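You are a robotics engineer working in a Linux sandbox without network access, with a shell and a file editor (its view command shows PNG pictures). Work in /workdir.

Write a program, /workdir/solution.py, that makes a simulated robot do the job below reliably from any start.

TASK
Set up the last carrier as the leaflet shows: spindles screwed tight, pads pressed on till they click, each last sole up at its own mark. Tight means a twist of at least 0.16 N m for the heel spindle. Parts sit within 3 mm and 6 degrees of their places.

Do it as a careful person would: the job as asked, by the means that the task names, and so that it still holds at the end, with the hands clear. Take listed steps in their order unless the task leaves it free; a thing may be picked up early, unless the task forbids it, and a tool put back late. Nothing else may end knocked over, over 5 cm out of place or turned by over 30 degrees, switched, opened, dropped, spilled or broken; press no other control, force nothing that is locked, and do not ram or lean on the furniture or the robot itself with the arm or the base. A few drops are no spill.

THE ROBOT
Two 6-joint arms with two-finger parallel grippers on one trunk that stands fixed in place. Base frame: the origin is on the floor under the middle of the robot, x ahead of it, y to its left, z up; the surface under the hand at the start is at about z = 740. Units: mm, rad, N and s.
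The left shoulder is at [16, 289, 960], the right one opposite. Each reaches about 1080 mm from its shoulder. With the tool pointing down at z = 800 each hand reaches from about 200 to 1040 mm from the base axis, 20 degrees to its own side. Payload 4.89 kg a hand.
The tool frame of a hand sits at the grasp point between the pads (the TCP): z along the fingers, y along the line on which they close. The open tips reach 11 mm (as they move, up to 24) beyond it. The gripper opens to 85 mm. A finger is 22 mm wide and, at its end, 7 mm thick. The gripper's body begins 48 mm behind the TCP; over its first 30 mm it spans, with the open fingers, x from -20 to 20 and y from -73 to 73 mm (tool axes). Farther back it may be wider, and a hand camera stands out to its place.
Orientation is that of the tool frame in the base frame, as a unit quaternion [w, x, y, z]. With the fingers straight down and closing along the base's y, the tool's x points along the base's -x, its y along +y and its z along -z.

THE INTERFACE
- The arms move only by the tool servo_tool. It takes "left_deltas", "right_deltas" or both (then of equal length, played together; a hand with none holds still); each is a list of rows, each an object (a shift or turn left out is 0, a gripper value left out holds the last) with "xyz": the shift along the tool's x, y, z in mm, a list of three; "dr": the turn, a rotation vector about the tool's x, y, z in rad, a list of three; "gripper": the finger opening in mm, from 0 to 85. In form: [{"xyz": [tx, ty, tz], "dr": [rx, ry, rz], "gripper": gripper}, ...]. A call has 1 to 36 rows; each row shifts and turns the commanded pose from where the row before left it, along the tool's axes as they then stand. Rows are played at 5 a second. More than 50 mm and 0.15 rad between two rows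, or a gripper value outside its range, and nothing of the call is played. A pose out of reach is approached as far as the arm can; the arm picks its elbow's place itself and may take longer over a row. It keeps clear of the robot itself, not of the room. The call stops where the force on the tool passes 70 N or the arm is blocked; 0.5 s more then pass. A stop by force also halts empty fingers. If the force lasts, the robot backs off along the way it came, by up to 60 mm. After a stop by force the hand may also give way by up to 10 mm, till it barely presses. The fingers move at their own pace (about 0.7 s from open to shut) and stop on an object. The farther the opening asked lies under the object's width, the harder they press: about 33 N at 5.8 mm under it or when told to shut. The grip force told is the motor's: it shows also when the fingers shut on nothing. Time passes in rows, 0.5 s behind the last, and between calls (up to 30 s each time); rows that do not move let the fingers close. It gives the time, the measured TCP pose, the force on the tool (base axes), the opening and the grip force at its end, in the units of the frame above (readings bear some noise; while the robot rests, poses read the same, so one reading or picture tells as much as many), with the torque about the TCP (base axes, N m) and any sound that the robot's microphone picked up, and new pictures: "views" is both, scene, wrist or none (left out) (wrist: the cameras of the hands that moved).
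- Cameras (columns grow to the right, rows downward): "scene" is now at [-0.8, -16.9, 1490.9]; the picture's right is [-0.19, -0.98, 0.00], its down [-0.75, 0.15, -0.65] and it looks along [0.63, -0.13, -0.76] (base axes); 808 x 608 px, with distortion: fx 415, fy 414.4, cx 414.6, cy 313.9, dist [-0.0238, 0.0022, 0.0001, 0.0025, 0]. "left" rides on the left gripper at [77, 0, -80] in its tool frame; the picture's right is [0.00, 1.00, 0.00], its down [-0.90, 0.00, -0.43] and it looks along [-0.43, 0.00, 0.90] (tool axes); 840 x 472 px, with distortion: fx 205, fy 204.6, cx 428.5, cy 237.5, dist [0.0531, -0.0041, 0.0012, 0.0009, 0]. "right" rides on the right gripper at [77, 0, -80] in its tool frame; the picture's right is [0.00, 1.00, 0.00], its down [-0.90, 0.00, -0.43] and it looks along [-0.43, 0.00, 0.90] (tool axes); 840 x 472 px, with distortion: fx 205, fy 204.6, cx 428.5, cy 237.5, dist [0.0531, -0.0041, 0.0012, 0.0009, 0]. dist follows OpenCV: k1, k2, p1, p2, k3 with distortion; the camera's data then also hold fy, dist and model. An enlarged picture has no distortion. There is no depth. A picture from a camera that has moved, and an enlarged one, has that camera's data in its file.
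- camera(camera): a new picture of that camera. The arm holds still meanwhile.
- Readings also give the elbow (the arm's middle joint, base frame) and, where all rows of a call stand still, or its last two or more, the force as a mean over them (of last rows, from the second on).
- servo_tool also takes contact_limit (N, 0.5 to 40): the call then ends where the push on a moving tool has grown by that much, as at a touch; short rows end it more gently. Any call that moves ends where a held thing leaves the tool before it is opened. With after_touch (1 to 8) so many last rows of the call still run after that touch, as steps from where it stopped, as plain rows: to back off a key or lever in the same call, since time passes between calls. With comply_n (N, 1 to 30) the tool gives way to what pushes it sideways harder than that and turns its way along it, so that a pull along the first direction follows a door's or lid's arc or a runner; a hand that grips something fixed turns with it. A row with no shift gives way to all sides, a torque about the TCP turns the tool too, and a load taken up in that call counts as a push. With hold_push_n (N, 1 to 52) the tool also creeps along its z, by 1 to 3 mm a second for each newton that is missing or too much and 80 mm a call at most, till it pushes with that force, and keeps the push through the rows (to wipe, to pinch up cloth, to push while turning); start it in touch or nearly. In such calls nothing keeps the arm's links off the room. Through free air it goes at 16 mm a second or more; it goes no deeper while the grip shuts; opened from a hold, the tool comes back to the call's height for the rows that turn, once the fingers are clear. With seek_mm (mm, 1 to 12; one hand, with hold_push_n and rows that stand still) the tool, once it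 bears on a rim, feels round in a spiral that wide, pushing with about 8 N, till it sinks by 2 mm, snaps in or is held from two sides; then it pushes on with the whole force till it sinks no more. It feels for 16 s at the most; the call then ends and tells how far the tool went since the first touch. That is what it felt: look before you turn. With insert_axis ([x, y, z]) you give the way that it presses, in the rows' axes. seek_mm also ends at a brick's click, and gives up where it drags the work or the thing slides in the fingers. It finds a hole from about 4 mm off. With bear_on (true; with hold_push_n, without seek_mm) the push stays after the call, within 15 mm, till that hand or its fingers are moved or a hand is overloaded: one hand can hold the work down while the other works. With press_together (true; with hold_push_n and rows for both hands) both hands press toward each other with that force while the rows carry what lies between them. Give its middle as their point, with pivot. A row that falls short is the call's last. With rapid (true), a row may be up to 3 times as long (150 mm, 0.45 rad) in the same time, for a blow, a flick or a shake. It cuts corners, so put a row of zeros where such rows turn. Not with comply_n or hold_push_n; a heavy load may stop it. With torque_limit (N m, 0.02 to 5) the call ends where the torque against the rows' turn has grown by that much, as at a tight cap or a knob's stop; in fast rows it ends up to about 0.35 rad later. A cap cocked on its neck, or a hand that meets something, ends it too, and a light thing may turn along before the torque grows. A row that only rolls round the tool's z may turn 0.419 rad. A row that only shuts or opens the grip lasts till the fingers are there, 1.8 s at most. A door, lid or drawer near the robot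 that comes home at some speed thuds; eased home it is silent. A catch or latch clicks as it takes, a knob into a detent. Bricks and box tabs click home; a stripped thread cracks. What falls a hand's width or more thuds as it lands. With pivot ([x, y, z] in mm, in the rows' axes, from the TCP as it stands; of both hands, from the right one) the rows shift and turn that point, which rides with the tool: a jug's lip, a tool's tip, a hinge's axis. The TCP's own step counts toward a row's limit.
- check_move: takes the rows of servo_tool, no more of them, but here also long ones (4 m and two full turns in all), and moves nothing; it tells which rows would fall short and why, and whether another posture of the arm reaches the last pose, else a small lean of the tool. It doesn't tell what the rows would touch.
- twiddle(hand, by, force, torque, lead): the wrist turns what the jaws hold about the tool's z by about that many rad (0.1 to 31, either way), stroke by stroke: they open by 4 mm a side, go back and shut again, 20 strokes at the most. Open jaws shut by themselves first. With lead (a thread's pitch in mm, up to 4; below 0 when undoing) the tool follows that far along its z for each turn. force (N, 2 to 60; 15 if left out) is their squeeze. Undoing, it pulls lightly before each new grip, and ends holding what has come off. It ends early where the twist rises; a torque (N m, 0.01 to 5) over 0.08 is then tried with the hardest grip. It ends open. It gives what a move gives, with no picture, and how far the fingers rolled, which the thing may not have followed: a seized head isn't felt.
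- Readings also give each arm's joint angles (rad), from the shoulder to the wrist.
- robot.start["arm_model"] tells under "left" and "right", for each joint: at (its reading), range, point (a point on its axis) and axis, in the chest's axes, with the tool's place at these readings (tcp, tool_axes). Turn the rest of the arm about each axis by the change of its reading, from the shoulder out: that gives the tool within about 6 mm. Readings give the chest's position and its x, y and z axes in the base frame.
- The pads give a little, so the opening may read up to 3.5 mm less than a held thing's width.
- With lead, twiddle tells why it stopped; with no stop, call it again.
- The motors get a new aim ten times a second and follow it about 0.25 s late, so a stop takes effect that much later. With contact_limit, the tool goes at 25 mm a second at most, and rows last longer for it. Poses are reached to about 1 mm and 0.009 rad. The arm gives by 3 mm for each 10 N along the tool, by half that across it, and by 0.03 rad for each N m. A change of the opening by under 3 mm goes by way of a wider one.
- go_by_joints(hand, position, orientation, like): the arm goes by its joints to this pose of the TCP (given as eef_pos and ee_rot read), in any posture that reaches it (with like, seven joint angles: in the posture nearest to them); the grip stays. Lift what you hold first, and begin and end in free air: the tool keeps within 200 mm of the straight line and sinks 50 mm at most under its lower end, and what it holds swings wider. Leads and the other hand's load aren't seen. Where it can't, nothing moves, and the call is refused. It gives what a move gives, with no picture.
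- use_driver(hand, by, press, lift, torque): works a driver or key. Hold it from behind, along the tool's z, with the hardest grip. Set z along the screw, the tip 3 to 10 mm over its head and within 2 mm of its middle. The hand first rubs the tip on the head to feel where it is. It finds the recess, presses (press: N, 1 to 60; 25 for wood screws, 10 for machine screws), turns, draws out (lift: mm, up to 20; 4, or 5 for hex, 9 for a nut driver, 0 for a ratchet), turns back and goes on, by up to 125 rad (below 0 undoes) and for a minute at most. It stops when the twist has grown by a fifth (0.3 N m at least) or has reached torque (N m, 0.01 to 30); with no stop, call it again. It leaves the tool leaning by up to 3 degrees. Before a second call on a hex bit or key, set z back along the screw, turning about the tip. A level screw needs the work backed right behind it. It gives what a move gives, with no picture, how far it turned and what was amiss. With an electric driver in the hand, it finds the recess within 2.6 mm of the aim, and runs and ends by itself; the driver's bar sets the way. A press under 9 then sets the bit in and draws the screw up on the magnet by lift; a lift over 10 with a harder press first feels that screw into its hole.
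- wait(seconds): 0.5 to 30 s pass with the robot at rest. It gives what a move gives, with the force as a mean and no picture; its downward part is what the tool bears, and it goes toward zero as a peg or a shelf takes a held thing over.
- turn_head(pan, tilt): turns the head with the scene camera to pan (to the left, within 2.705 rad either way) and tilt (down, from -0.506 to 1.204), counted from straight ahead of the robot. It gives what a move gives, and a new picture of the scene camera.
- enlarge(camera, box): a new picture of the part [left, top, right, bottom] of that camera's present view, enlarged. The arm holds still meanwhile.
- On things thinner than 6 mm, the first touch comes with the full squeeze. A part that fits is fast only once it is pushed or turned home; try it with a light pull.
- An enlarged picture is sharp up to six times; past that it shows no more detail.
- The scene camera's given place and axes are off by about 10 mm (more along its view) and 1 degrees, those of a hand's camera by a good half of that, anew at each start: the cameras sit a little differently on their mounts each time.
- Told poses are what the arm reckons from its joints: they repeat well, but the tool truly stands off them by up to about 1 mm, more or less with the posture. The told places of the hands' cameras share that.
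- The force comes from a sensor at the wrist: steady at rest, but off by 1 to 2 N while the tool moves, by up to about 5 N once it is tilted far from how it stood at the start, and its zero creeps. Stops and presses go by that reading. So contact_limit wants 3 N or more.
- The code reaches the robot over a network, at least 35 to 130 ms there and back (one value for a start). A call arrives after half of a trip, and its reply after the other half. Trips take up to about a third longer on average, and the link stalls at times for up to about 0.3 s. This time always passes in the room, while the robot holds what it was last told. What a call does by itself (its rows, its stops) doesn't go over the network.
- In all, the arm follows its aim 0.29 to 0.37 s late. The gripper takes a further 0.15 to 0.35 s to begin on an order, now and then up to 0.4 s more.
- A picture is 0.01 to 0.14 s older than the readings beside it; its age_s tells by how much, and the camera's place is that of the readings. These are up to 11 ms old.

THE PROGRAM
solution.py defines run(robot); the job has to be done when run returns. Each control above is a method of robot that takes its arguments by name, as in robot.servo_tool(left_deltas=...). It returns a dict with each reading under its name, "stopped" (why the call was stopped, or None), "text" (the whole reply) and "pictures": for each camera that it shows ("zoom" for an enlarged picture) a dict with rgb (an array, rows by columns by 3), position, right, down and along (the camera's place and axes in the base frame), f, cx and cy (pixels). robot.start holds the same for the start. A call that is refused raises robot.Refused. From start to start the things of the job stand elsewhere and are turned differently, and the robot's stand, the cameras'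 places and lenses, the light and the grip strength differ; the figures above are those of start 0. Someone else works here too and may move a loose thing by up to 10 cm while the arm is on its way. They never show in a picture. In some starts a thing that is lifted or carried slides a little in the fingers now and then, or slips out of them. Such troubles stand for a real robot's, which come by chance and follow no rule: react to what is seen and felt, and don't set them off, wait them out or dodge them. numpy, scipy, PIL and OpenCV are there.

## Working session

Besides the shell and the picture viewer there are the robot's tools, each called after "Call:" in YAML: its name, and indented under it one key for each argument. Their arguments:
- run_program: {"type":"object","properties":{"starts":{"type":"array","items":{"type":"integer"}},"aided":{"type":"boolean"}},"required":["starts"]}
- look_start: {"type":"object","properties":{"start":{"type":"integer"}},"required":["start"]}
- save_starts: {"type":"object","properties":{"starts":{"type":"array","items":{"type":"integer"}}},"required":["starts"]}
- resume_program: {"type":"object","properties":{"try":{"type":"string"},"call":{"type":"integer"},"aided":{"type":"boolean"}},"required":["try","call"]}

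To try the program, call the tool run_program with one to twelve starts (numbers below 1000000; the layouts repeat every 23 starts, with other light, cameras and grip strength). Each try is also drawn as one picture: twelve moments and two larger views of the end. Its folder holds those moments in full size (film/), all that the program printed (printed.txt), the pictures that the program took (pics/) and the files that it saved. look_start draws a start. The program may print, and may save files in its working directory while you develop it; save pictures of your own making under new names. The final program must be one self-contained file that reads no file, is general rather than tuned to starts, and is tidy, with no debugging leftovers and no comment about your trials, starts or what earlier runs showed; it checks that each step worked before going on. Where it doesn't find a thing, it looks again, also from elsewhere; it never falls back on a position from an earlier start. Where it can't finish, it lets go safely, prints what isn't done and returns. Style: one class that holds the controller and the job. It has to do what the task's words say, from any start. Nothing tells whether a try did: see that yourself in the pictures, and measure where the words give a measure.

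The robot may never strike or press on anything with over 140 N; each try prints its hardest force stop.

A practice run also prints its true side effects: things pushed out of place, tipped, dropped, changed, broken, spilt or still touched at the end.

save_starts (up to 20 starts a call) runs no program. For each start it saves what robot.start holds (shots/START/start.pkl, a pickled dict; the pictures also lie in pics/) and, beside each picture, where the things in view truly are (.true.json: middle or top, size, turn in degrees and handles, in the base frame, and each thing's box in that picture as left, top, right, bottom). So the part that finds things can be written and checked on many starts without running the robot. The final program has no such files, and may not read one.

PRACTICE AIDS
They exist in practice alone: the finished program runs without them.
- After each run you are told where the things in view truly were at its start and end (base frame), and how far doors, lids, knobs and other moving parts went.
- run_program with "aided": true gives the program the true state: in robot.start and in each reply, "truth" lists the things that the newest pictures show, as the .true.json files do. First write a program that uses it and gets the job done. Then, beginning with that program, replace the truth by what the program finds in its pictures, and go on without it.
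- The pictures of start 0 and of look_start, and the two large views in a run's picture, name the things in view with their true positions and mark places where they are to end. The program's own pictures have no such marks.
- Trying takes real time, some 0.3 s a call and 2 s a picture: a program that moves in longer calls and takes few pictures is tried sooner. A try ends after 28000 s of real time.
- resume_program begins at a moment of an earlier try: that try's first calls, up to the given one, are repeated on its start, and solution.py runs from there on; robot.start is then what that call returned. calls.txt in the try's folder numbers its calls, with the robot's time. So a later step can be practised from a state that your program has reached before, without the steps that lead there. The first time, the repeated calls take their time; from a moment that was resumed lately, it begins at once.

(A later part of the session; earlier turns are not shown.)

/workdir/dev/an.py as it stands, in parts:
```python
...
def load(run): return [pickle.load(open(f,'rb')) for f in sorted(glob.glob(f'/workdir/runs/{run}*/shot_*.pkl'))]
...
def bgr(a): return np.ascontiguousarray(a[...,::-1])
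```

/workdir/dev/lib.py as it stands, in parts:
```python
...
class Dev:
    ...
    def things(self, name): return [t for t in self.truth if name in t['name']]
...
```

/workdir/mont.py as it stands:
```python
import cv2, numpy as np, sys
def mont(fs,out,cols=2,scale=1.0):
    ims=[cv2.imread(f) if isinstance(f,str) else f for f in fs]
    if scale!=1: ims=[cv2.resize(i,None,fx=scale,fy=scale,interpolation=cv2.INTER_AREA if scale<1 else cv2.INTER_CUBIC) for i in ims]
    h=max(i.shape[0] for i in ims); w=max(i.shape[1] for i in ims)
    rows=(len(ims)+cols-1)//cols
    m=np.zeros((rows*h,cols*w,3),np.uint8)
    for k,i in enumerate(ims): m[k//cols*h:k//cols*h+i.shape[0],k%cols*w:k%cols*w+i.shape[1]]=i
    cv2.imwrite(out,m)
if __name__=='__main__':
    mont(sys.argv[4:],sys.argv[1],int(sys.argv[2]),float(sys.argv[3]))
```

Call:
run_program:
  starts: [2,6,3,8]
  aided: true

```text
start 2: the program ran to its end; ended at 62 s after 44 calls; force stops 0; side effects: carrier pad2 is still touched; picture: runs/009_start2/film.png
truly, at the start (base frame, mm): carrier plate middle [690.0, -68.0, 763.0], turned -135.0 degrees; toe post middle [378.0, -123.0, 799.0], turned -135.0 degrees; left-foot yellow last middle [892.0, 127.0, 779.0], turned -53.0 degrees; toe post middle [335.0, -166.0, 799.0], turned -135.0 degrees; right-foot yellow last middle [403.0, -362.0, 779.0], turned -37.0 degrees; toe post middle [293.0, -208.0, 799.0], turned -135.0 degrees; left-foot blue last middle [984.0, 218.0, 779.0], turned -53.0 degrees; toe post middle [250.0, -250.0, 799.0], turned -135.0 degrees; right-foot blue last middle [496.0, -269.0, 779.0], turned -37.0 degrees; lot tag middle [561.0, 61.0, 774.0], turned -135.0 degrees; heel spindle middle [873.0,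 372.0, 800.0], turned -135.0 degrees; toe pad middle [660.0, 206.0, 757.0], turned 66.0 degrees; heel spindle middle [830.0, 329.0, 800.0], turned -135.0 degrees; toe pad middle [681.0, 148.0, 757.0], turned 176.0 degrees; heel spindle middle [788.0, 287.0, 800.0], turned -135.0 degrees; toe pad middle [536.0, 4.0, 757.0], turned 124.0 degrees
truly, at the end (base frame, mm): carrier plate middle [690.0, -68.0, 763.0], turned -135.0 degrees; toe post middle [709.0, -161.0, 791.0], turned -82.0 degrees; left-foot yellow last middle [892.0, 127.0, 779.0], turned -53.0 degrees; toe post middle [336.0, -166.0, 799.0], turned -132.0 degrees; right-foot yellow last middle [403.0, -362.0, 779.0], turned -37.0 degrees; toe post middle [293.0, -208.0, 799.0], turned -135.0 degrees; left-foot blue last middle [984.0, 218.0, 779.0], turned -53.0 degrees; toe post middle [250.0, -250.0, 799.0], turned -135.0 degrees; right-foot blue last middle [496.0, -269.0, 779.0], turned -37.0 degrees; lot tag middle [561.0, 61.0, 774.0], turned -135.0 degrees; heel spindle middle [873.0, 372.0, 800.0], turned -135.0 degrees; toe pad middle [660.0, 206.0, 757.0], turned 66.0 degrees; heel spindle middle [830.0, 329.0, 800.0], turned -135.0 degrees; toe pad middle [681.0, 148.0, 757.0], turned 176.0 degrees; heel spindle middle [788.0, 287.0, 800.0], turned -135.0 degrees; toe pad middle [711.0, -159.0, 857.0], turned 124.0 degrees
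 tool got
-- down t 30.4 p [710.4, -161.0, 812.3] F [-0.9, 2.1, -0.7] M [0.17, -0.29, -0.05] w 19.4 32.4 q6 -0.236 stopped in row 7 (right hand): the force on the tool changed by as much as was asked; the commanded pose now lies on the row's line, as far along as t
go right err [-2.25  0.08 -3.18] [-0.39  1.87  0.12] F [-1.3, 3.7, 6.3] None
-- push t 32.0 p [710.4, -160.9, 812.2] F [-0.89, 3.3, 6.35] M [0.09, -0.32, -0.13] w 19.4 32.5 q6 -0.236
go right err [ 3.24 -0.66  3.24] [ 6.6   4.42 -2.32] F [-1.6, 0.2, -1.7] None
go right err [ 0.54  0.36 -2.2 ] [-3.69 -1.53 -0.49] F [-0.9, -0.1, 0.2] None
-- close t 43.0 p [535.9, 1.1, 774.2] F [-0.24, 0.23, 0.41] M [0.05, -0.04, 0.0] w 29.9 32.9 q6 -0.274
-- lift t 45.0 p [535.4, 1.6, 904.7] F [-0.52, 0.2, -0.08] M [-0.06, -0.1, 0.0] w 29.9 32.8 q6 -0.274
H [ 709.31 -161.95  849.7 ]
go right err [ -0.67   0.25 -14.2 ] [ 1.85  0.76 -2.34] F [-0.1, 0.0, 1.2] stopped in row 3 (right hand): the force on the tool changed by as much as was asked; the commanded pose now lies on the row's line, as far along as the tool got
-- down t 50.6 p [709.6, -161.3, 859.9] F [-0.1, 0.0, 1.2] M [0.0, 0.01, -0.01] w 29.9 33.2 q6 -0.6 stopped in row 3 (right hand): the force on the tool changed by as much as was asked; the commanded pose now lies on the row's line, as far along as t
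go right err [ 0.07  0.07 -2.  ] [ 0.77 -1.85  0.  ] F [-0.8, -0.3, 4.8] None
-- push t 51.8 p [709.5, -161.3, 859.9] F [-0.03, -0.44, 4.58] M [-0.01, -0.02, 0.0] w 29.9 32.2 q6 -0.6
go right err [-0.28 -0.15 -2.  ] [0. 0. 0.] F [-1.7, -0.5, 8.7] None
-- push t 53.1 p [709.8, -161.2, 859.9] F [-1.69, -0.48, 8.71] M [0.01, 0.0, 0.01] w 29.9 32.9 q6 -0.6
-- push t 54.4 p [709.6, -161.1, 859.8] F [-1.23, -1.31, 12.37] M [0.03, -0.03, 0.0] w 29.9 32.2 q6 -0.599
-- push t 55.6 p [710.2, -161.0, 859.4] F [-0.6, -0.9, 15.08] M [-0.04, 0.0, 0.01] w 29.9 32.5 q6 -0.593
-- push t 56.9 p [710.4, -160.9, 858.2] F [-0.39, 1.65, 16.14] M [-0.01, -0.04, -0.01] w 29.9 33.1 q6 -0.595
go right err [ 0.38 -0.08  2.3 ] [-1.84 -0.77  1.86] F [-0.1, 1.5, 12.1] None
-- push t 58.1 p [710.2, -161.2, 853.9] F [-0.26, 1.61, 13.51] M [0.16, -0.09, 0.01] w 29.9 32.9 q6 -0.595
-- push t 59.4 p [710.0, -161.3, 853.5] F [-0.83, 1.38, 15.91] M [0.1, -0.09, 0.01] w 29.9 32.5 q6 -0.595
go right err [0.4  0.54 7.7 ] [-1.94 10.02  0.03] F [-0.2, 0.1, -0.1] None
-- pull t 61.5 p [709.4, -161.1, 875.8] F [-0.36, 0.21, -0.38] M [-0.03, -0.03, -0.01] w 29.9 33.2 q6 -0.595
wall 75.42274260520935

start 6: the program ran to its end; ended at 108 s after 70 calls; force stops 0; side effects: carrier last3 is still touched; picture: runs/009_start6/film.png
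truly, at the start (base frame, mm): carrier plate middle [761.0, -68.0, 763.0], turned -135.0 degrees; toe post middle [448.0, -123.0, 799.0], turned -135.0 degrees; left-foot yellow last middle [963.0, 127.0, 779.0], turned -53.0 degrees; toe post middle [406.0, -166.0, 799.0], turned -135.0 degrees; right-foot yellow last middle [474.0, -362.0, 779.0], turned -37.0 degrees; toe post middle [363.0, -208.0, 799.0], turned -135.0 degrees; left-foot blue last middle [1054.0, 218.0, 779.0], turned -53.0 degrees; toe post middle [321.0, -250.0, 799.0], turned -135.0 degrees; right-foot blue last middle [566.0, -269.0, 779.0], turned -37.0 degrees; lot tag middle [632.0, 61.0, 774.0], turned -135.0 degrees; heel spindle middle [943.0, 372.0, 800.0], turned -135.0 degrees; toe pad middle [726.0, 193.0, 757.0], turned -138.0 degrees; heel spindle middle [901.0, 329.0, 800.0], turned -135.0 degrees; toe pad middle [694.0, 155.0, 757.0], turned 127.0 degrees; heel spindle middle [858.0, 287.0, 800.0], turned -135.0 degrees; toe pad middle [525.0, -11.0, 757.0], turned 170.0 degrees
truly, at the end (base frame, mm): carrier plate middle [761.0, -68.0, 763.0], turned -135.0 degrees; toe post middle [448.0, -123.0, 799.0], turned -135.0 degrees; left-foot yellow last middle [963.0, 127.0, 779.0], turned -53.0 degrees; toe post middle [406.0, -166.0, 799.0], turned -135.0 degrees; right-foot yellow last middle [474.0, -362.0, 779.0], turned -37.0 degrees; toe post middle [363.0, -208.0, 799.0], turned -135.0 degrees; left-foot blue last middle [1054.0, 218.0, 779.0], turned -53.0 degrees; toe post middle [321.0, -250.0, 799.0], turned -135.0 degrees; right-foot blue last middle [536.0, -24.0, 1097.0], turned -73.0 degrees; lot tag middle [632.0, 61.0, 774.0], turned -135.0 degrees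; heel spindle middle [943.0, 372.0, 800.0], turned -135.0 degrees; toe pad middle [726.0, 193.0, 757.0], turned -138.0 degrees; heel spindle middle [901.0, 329.0, 800.0], turned -135.0 degrees; toe pad middle [694.0, 155.0, 757.0], turned 127.0 degrees; heel spindle middle [858.0, 287.0, 800.0], turned -135.0 degrees; toe pad middle [525.0, -11.0, 757.0], turned 170.0 degrees
03, 0.62, 0.11] M [-0.07, -0.02, 0.01] w 80.4 0.1 q6 0.663
-- down t 39.4 p [566.0, -298.6, 794.8] F [0.3, 0.3, 0.2] M [-0.03, 0.06, 0.01] w 80.4 0.1 q6 0.663
-- close t 41.7 p [566.3, -299.1, 796.3] F [2.04, 0.31, 1.93] M [-0.03, 0.1, -0.26] w 58.8 23.9 q6 0.667
-- lift t 44.4 p [565.9, -298.5, 853.9] F [-0.45, 0.27, -5.35] M [-0.09, -0.19, 0.0] w 55.2 20.9 q6 0.656
-- held t 46.0 p [566.0, -298.4, 854.0] F [-0.48, -0.1, -5.35] M [-0.11, -0.25, -0.02] w 55.2 20.2 q6 0.656
-- pose t 55.1 p [519.3, -59.4, 1079.9] F [-0.44, 0.85, -4.84] M [0.03, -0.2, 0.02] w 55.2 20.7 q6 0.429
-- pose t 57.7 p [520.5, -60.5, 1080.5] F [-0.02, 0.08, -5.32] M [-0.17, -0.14, 0.0] w 55.2 20.4 q6 1.232
-- pose t 60.3 p [519.6, -60.1, 1078.9] F [0.1, -0.06, -5.03] M [-0.22, 0.03, 0.01] w 55.2 20.3 q6 2.002
-- pose t 62.8 p [520.2, -59.8, 1080.9] F [0.22, 0.22, -5.61] M [-0.18, 0.23, 0.0] w 55.2 20.0 q6 2.73
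-- pose t 65.5 p [520.4, -60.1, 1080.0] F [-0.35, 0.52, -5.17] M [-0.36, -0.06, -0.01] w 55.2 20.3 q6 2.011
-- pose t 69.2 p [520.6, -59.9, 1080.0] F [0.1, -0.01, -5.29] M [0.05, -0.23, 0.0] w 55.2 20.0 q6 0.431
-- pose t 71.7 p [519.6, -60.6, 1079.8] F [-0.02, 0.54, -5.58] M [0.04, -0.12, 0.0] w 55.2 20.3 q6 -0.37
-- pose t 74.4 p [519.6, -59.7, 1080.2] F [0.25, -0.05, -5.46] M [0.21, 0.06, 0.0] w 55.2 20.1 q6 -1.136
-- pose t 77.0 p [520.1, -60.0, 1079.6] F [-0.01, 0.36, -5.07] M [0.11, 0.17, 0.03] w 55.2 20.2 q6 -1.866
-- pose t 79.1 p [520.3, -59.8, 1080.8] F [-0.18, 0.4, -5.62] M [0.04, 0.17, -0.02] w 55.2 20.3 q6 -2.361
-- pose t 82.3 p [520.5, -59.7, 1079.5] F [0.0, 0.18, -5.04] M [0.19, 0.02, 0.01] w 55.2 20.4 q6 -1.148
-- pose t 86.1 p [520.7, -59.8, 1079.8] F [0.1, -0.1, -5.11] M [0.04, -0.12, 0.0] w 55.2 20.5 q6 0.436
-- pose t 89.2 p [519.8, -60.5, 1079.6] F [1.54, 5.78, -7.95] M [-0.07, -0.01, 0.21] w 55.2 20.2 q6 0.009
-- pose t 91.9 p [519.5, -59.0, 1080.1] F [1.32, 5.44, -8.42] M [-0.06, -0.01, 0.12] w 55.2 19.9 q6 -0.798
-- pose t 94.7 p [520.0, -60.6, 1080.0] F [1.38, 5.54, -8.48] M [0.05, 0.12, 0.08] w 54.8 19.6 q6 -1.571
-- pose t 97.5 p [520.6, -59.7, 1080.0] F [1.52, 5.81, -8.67] M [-0.08, 0.28, 0.15] w 54.8 19.4 q6 -2.4
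-- pose t 101.4 p [519.9, -60.1, 1079.9] F [1.5, 5.67, -8.46] M [0.0, 0.03, 0.19] w 54.8 18.7 q6 -0.787
-- pose t 105.4 p [519.7, -60.3, 1079.6] F [1.84, 5.72, -8.38] M [-0.17, 0.02, 0.15] w 54.8 24.0 q6 0.799
-- pose t 107.9 p [519.8, -59.6, 1080.4] F [1.72, 5.67, -8.19] M [-0.17, 0.19, 0.22] w 54.8 23.3 q6 1.557
wall 106.67637300491333

start 3: the program ran to its end; ended at 52 s after 33 calls; force stops 0; side effects: none; picture: runs/009_start3/film.png
truly, at the start (base frame, mm): carrier plate middle [832.0, -68.0, 763.0], turned -135.0 degrees; toe post middle [519.0, -123.0, 799.0], turned -135.0 degrees; left-foot yellow last middle [1033.0, 127.0, 779.0], turned -53.0 degrees; toe post middle [477.0, -166.0, 799.0], turned -135.0 degrees; right-foot yellow last middle [545.0, -362.0, 779.0], turned -37.0 degrees; toe post middle [434.0, -208.0, 799.0], turned -135.0 degrees; left-foot blue last middle [1125.0, 218.0, 779.0], turned -53.0 degrees; toe post middle [392.0, -250.0, 799.0], turned -135.0 degrees; right-foot blue last middle [637.0, -269.0, 779.0], turned -37.0 degrees; lot tag middle [703.0, 61.0, 774.0], turned -135.0 degrees; heel spindle middle [1014.0, 372.0, 800.0], turned -135.0 degrees; toe pad middle [868.0, 189.0, 757.0], turned -20.0 degrees; heel spindle middle [972.0, 329.0, 800.0], turned -135.0 degrees; toe pad middle [728.0, 114.0, 757.0], turned -30.0 degrees; heel spindle middle [929.0, 287.0, 800.0], turned -135.0 degrees; toe pad middle [663.0, 22.0, 757.0], turned 76.0 degrees
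truly, at the end (base frame, mm): carrier plate middle [832.0, -68.0, 763.0], turned -135.0 degrees; toe post middle [519.0, -123.0, 799.0], turned -135.0 degrees; left-foot yellow last middle [1033.0, 127.0, 779.0], turned -53.0 degrees; toe post middle [477.0, -166.0, 799.0], turned -135.0 degrees; right-foot yellow last middle [545.0, -362.0, 779.0], turned -37.0 degrees; toe post middle [434.0, -208.0, 799.0], turned -135.0 degrees; left-foot blue last middle [1125.0, 218.0, 779.0], turned -53.0 degrees; toe post middle [392.0, -250.0, 799.0], turned -135.0 degrees; right-foot blue last middle [637.0, -269.0, 779.0], turned -37.0 degrees; lot tag middle [761.0, 3.0, 788.0], turned -135.0 degrees; heel spindle middle [1014.0, 372.0, 800.0], turned -135.0 degrees; toe pad middle [868.0, 189.0, 757.0], turned -20.0 degrees; heel spindle middle [972.0, 329.0, 800.0], turned -135.0 degrees; toe pad middle [728.0, 114.0, 757.0], turned -30.0 degrees; heel spindle middle [929.0, 287.0, 800.0], turned -135.0 degrees; toe pad middle [663.0, 22.0, 757.0], turned 76.0 degrees
cal left 20 [ 2.91 -0.7   7.97] [-2.4  -2.78 -1.05] [1.62 0.31 0.81] -3.6994252925299094 0.10350801231858824
[ 0.04  1.1   1.11  2.99  1.36 -0.21] [ 0.04  1.01  1.12  2.9   1.36 -0.21]
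G [982.49 199.81 821.64]
go left err [-17.93  -0.14 -18.36] [-2.35  2.41  3.75] F [-1.5, 2.2, 4.3] stopped in row 8 (left hand): the force on the tool changed by as much as was asked; the commanded pose now lies on the row's line, as far along as the tool got
-- down t 17.4 p [981.8, 199.9, 827.3] F [-1.5, 2.2, 4.3] M [-0.13, 0.16, -0.15] w 21.7 0.0 q6 -0.213 stopped in row 8 (left hand): the force on the tool changed by as much as was asked; the commanded pose now lies on the row's line, as far along as th
go left err [-2.65 -0.02 -2.72] [-0.8  -6.22  0.69] F [-2.1, 1.9, 10.0] None
-- press t 19.0 p [981.7, 199.9, 827.1] F [-2.28, 2.08, 10.02] M [-0.04, 0.09, -0.11] w 21.7 0.3 q6 -0.215
go left err [ 2.45 -0.36  3.08] [ 2.62  5.91 -1.46] F [-0.9, 2.6, 2.4] None
-- drag t 20.5 p [972.2, 205.1, 823.2] F [-1.34, 2.56, 2.62] M [-0.2, 0.1, -0.22] w 21.7 0.1 q6 -0.218
-- drag t 22.1 p [962.4, 211.4, 823.6] F [-0.95, 2.62, 3.6] M [-0.17, 0.22, -0.25] w 21.7 0.1 q6 -0.223
-- drag t 23.6 p [952.8, 217.6, 823.4] F [-1.45, 2.53, 2.77] M [-0.22, 0.1, -0.24] w 21.7 0.0 q6 -0.23
-- drag t 25.2 p [943.5, 222.7, 823.4] F [-0.52, 2.83, 3.39] M [-0.18, 0.14, -0.22] w 21.7 0.1 q6 -0.234
go left err [-1.1   0.4  -2.79] [-2.61  1.08  5.82] F [0.2, 0.5, 1.4] None
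-- close t 42.0 p [702.0, 59.9, 804.2] F [0.14, 0.69, 0.69] M [-0.06, 0.04, 0.02] w 4.2 38.8 q6 -2.03
-- lift t 43.9 p [703.1, 59.8, 863.5] F [-0.15, 0.78, 0.01] M [0.02, 0.0, 0.01] w 4.2 38.7 q6 -2.028
H [760.97   1.25 815.81]
go left err [  0.2    0.13 -20.29] [-5.23  2.16 -0.49] F [0.1, 0.6, 1.5] stopped in row 5 (left hand): the force on the tool changed by as much as was asked; the commanded pose now lies on the row's line, as far along as the tool got
-- down t 48.9 p [761.2, 1.3, 830.1] F [0.1, 0.6, 1.5] M [-0.12, -0.07, 0.01] w 4.2 38.8 q6 -1.983 stopped in row 5 (left hand): the force on the tool changed by as much as was asked; the commanded pose now lies on the row's line, as far along as th
wall 46.718504905700684

start 8: the program ran to its end; ended at 103 s after 45 calls; force stops 0; side effects: carrier spindle3 is still touched; picture: runs/009_start8/film.png
truly, at the start (base frame, mm): carrier plate middle [690.0, -68.0, 763.0], turned -135.0 degrees; toe post middle [378.0, -123.0, 799.0], turned -135.0 degrees; left-foot yellow last middle [892.0, 127.0, 779.0], turned -53.0 degrees; toe post middle [335.0, -166.0, 799.0], turned -135.0 degrees; right-foot yellow last middle [403.0, -362.0, 779.0], turned -37.0 degrees; toe post middle [293.0, -208.0, 799.0], turned -135.0 degrees; left-foot blue last middle [984.0, 218.0, 779.0], turned -53.0 degrees; toe post middle [250.0, -250.0, 799.0], turned -135.0 degrees; right-foot blue last middle [496.0, -269.0, 779.0], turned -37.0 degrees; lot tag middle [561.0, 61.0, 774.0], turned -135.0 degrees; heel spindle middle [873.0, 372.0, 800.0], turned -135.0 degrees; toe pad middle [732.0, 182.0, 757.0], turned -141.0 degrees; heel spindle middle [830.0, 329.0, 800.0], turned -135.0 degrees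; toe pad middle [612.0, 149.0, 757.0], turned 113.0 degrees; heel spindle middle [788.0, 287.0, 800.0], turned -135.0 degrees; toe pad middle [513.0, -23.0, 757.0], turned -173.0 degrees
truly, at the end (base frame, mm): carrier plate middle [690.0, -68.0, 763.0], turned -135.0 degrees; toe post middle [378.0, -123.0, 799.0], turned -135.0 degrees; left-foot yellow last middle [892.0, 127.0, 779.0], turned -53.0 degrees; toe post middle [335.0, -166.0, 799.0], turned -135.0 degrees; right-foot yellow last middle [403.0, -362.0, 779.0], turned -37.0 degrees; toe post middle [293.0, -208.0, 799.0], turned -135.0 degrees; left-foot blue last middle [984.0, 218.0, 779.0], turned -53.0 degrees; toe post middle [250.0, -250.0, 799.0], turned -135.0 degrees; right-foot blue last middle [496.0, -269.0, 779.0], turned -37.0 degrees; lot tag middle [561.0, 61.0, 774.0], turned -135.0 degrees; heel spindle middle [873.0, 372.0, 800.0], turned -135.0 degrees; toe pad middle [732.0, 182.0, 757.0], turned -141.0 degrees; heel spindle middle [830.0, 329.0, 800.0], turned -135.0 degrees; toe pad middle [612.0, 149.0, 757.0], turned 113.0 degrees; heel spindle middle [788.0, 287.0, 800.0], turned -135.0 degrees; toe pad middle [513.0, -23.0, 757.0], turned -173.0 degrees
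ch as was asked; the commanded pose now lies on the row's line, as far along as th
-- first t 31.6 p [690.2, 5.7, 799.4] F [-0.2, 0.2, 3.8] M [0.21, -0.03, 0.0] w 28.1 21.2 q6 -2.81
-- turn t 40.5 p [690.2, 5.6, 798.4] F [0.9, 0.0, 0.8] M [0.01, 0.11, 0.02] w 27.5 8.7 q6 -2.81
-- turn t 49.0 p [690.5, 5.5, 797.0] F [0.2, -0.7, 0.5] M [0.14, 0.01, -0.01] w 28.1 7.1 q6 -2.81
-- turn t 58.2 p [690.5, 5.8, 795.5] F [1.0, -0.3, 0.2] M [0.16, 0.09, -0.02] w 28.1 8.5 q6 -2.81
-- turn t 66.5 p [690.4, 5.6, 794.0] F [-0.6, 0.1, 0.4] M [-0.01, -0.05, 0.03] w 27.5 8.8 q6 -2.812
-- turn t 75.4 p [690.3, 5.6, 792.4] F [1.0, 0.1, 0.7] M [0.03, 0.08, 0.0] w 28.1 8.1 q6 -2.81
-- turn t 83.8 p [690.3, 5.5, 791.6] F [0.8, -1.5, 1.1] M [-0.13, -0.06, -0.11] w 27.5 8.5 q6 -1.963 stopped in row 14 (left hand): the torque grew by the amount asked; the commanded pose is now the measured one
-- rest t 85.0 p [690.3, 5.5, 791.6] F [-0.09, 0.63, 0.64] M [-0.03, -0.02, -0.13] w 27.5 8.4 q6 -1.96
-- regrip t 88.5 p [690.4, 5.5, 791.7] F [-0.3, -0.03, 0.66] M [0.02, -0.11, 0.06] w 27.5 21.8 q6 -0.75
-- more t 89.5 p [690.4, 5.5, 791.7] F [-0.3, -0.1, 0.4] M [0.0, -0.05, 0.2] w 27.5 21.5 q6 -0.763
-- more t 90.5 p [690.4, 5.5, 791.7] F [0.6, 0.1, -0.3] M [-0.02, 0.09, 0.17] w 27.5 21.8 q6 -0.777
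-- more t 91.6 p [690.4, 5.6, 791.7] F [0.1, 0.1, 0.2] M [-0.04, 0.02, 0.21] w 27.5 22.5 q6 -0.792
-- more t 92.6 p [690.4, 5.6, 791.7] F [0.0, -0.2, 1.0] M [0.01, 0.0, 0.25] w 27.5 21.6 q6 -0.81
-- more t 93.7 p [690.4, 5.6, 791.7] F [0.0, -0.3, 0.5] M [0.02, -0.01, 0.25] w 27.5 22.3 q6 -0.82
-- more t 94.7 p [690.4, 5.6, 791.7] F [0.2, -0.3, 0.2] M [0.02, 0.04, 0.29] w 27.5 21.8 q6 -0.841
-- more t 95.8 p [690.4, 5.6, 791.7] F [-0.1, -0.4, 0.1] M [0.05, 0.0, 0.29] w 27.5 21.5 q6 -0.85
-- more t 96.8 p [690.4, 5.6, 791.7] F [0.6, 0.3, 0.8] M [-0.04, 0.08, 0.27] w 27.5 22.2 q6 -0.908
-- more t 97.8 p [690.4, 5.6, 791.7] F [-0.4, -0.4, 0.4] M [0.03, -0.05, 0.3] w 27.5 22.6 q6 -0.972
-- more t 98.9 p [690.4, 5.6, 791.7] F [0.7, 0.2, 1.1] M [-0.04, 0.11, 0.41] w 27.5 21.8 q6 -1.026
-- more t 99.9 p [690.4, 5.7, 791.7] F [-0.5, -0.1, 0.5] M [0.03, -0.04, 0.33] w 28.1 21.7 q6 -1.091
-- more t 101.0 p [690.4, 5.7, 791.7] F [0.5, 0.6, 0.6] M [-0.07, 0.09, 0.29] w 28.1 22.0 q6 -1.15
-- more t 102.0 p [690.4, 5.7, 791.6] F [0.2, 0.2, -0.3] M [-0.04, 0.04, 0.26] w 28.1 21.8 q6 -1.213
-- more t 103.1 p [690.4, 5.8, 791.7] F [0.5, 0.1, 0.5] M [0.0, 0.08, 0.19] w 27.5 21.3 q6 -1.276
wall 145.83302664756775
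```

```bash
cd /workdir; for r in $(ls -d runs/* | tail -4); do stat -c '%y %n' $r/solution.py $r/printed.txt $r/shot_001.pkl | cut -c12-19,36-; done
```

```text
17:56:39 runs/009_start2/solution.py
17:57:56 runs/009_start2/printed.txt
17:56:46 runs/009_start2/shot_001.pkl
17:56:39 runs/009_start3/solution.py
17:57:27 runs/009_start3/printed.txt
17:56:43 runs/009_start3/shot_001.pkl
17:56:39 runs/009_start6/solution.py
17:58:27 runs/009_start6/printed.txt
17:56:45 runs/009_start6/shot_001.pkl
17:56:39 runs/009_start8/solution.py
17:59:06 runs/009_start8/printed.txt
17:56:45 runs/009_start8/shot_001.pkl
```

```bash
cd /workdir
python3 - <<'EOF'
import sys; sys.path.insert(0,'dev')
from an import *
S=load('009_start6')
print([(i,s['tag']) for i,s in enumerate(S)])
ims=[cv2.resize(bgr(s['pic']['rgb']),(420,236)) for s in S[6:]]
mont(ims,'pics/a.png',4)
EOF
head -4 runs/009_start6/printed.txt
```

```text
[(0, 'plate'), (1, 'plate'), (2, 'plate'), (3, 'plate'), (4, 'plate'), (5, 'plate'), (6, ''), (7, ''), (8, 'last_held'), (9, 'model'), (10, 'inhand'), (11, 'model'), (12, 'model'), (13, 'model'), (14, 'inhand'), (15, 'model'), (16, 'model'), (17, 'model'), (18, 'inhand'), (19, 'model'), (20, 'model'), (21, 'model'), (22, 'inhand'), (23, 'model'), (24, 'model'), (25, 'model'), (26, 'inhand'), (27, 'model'), (28, 'model'), (29, 'model'), (30, 'inhand'), (31, 'model'), (32, 'model'), (33, 'model'), (34, 'inhand')]
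cal left 22 [ 1.28 -2.31 -7.09] [ 4.17 -5.86 -4.21] [-0.07 -0.19  0.31] 3.4436710698262702 0.12732730098390113
go left err [-0.1  -1.08 -2.6 ] [-1.94 -0.49 -1.11] F [0.4, -0.3, -0.2] None
go right err [-1.56  0.84 -2.  ] [-1.97 -6.01 -3.64] F [-0.6, 0.1, 0.1] None
cal right 23 [2.44 0.27 2.99] [ 1.21 -9.55  1.35] [ 0.9  -0.63  0.35] 2.1910718460948275 0.1015421112692577
```

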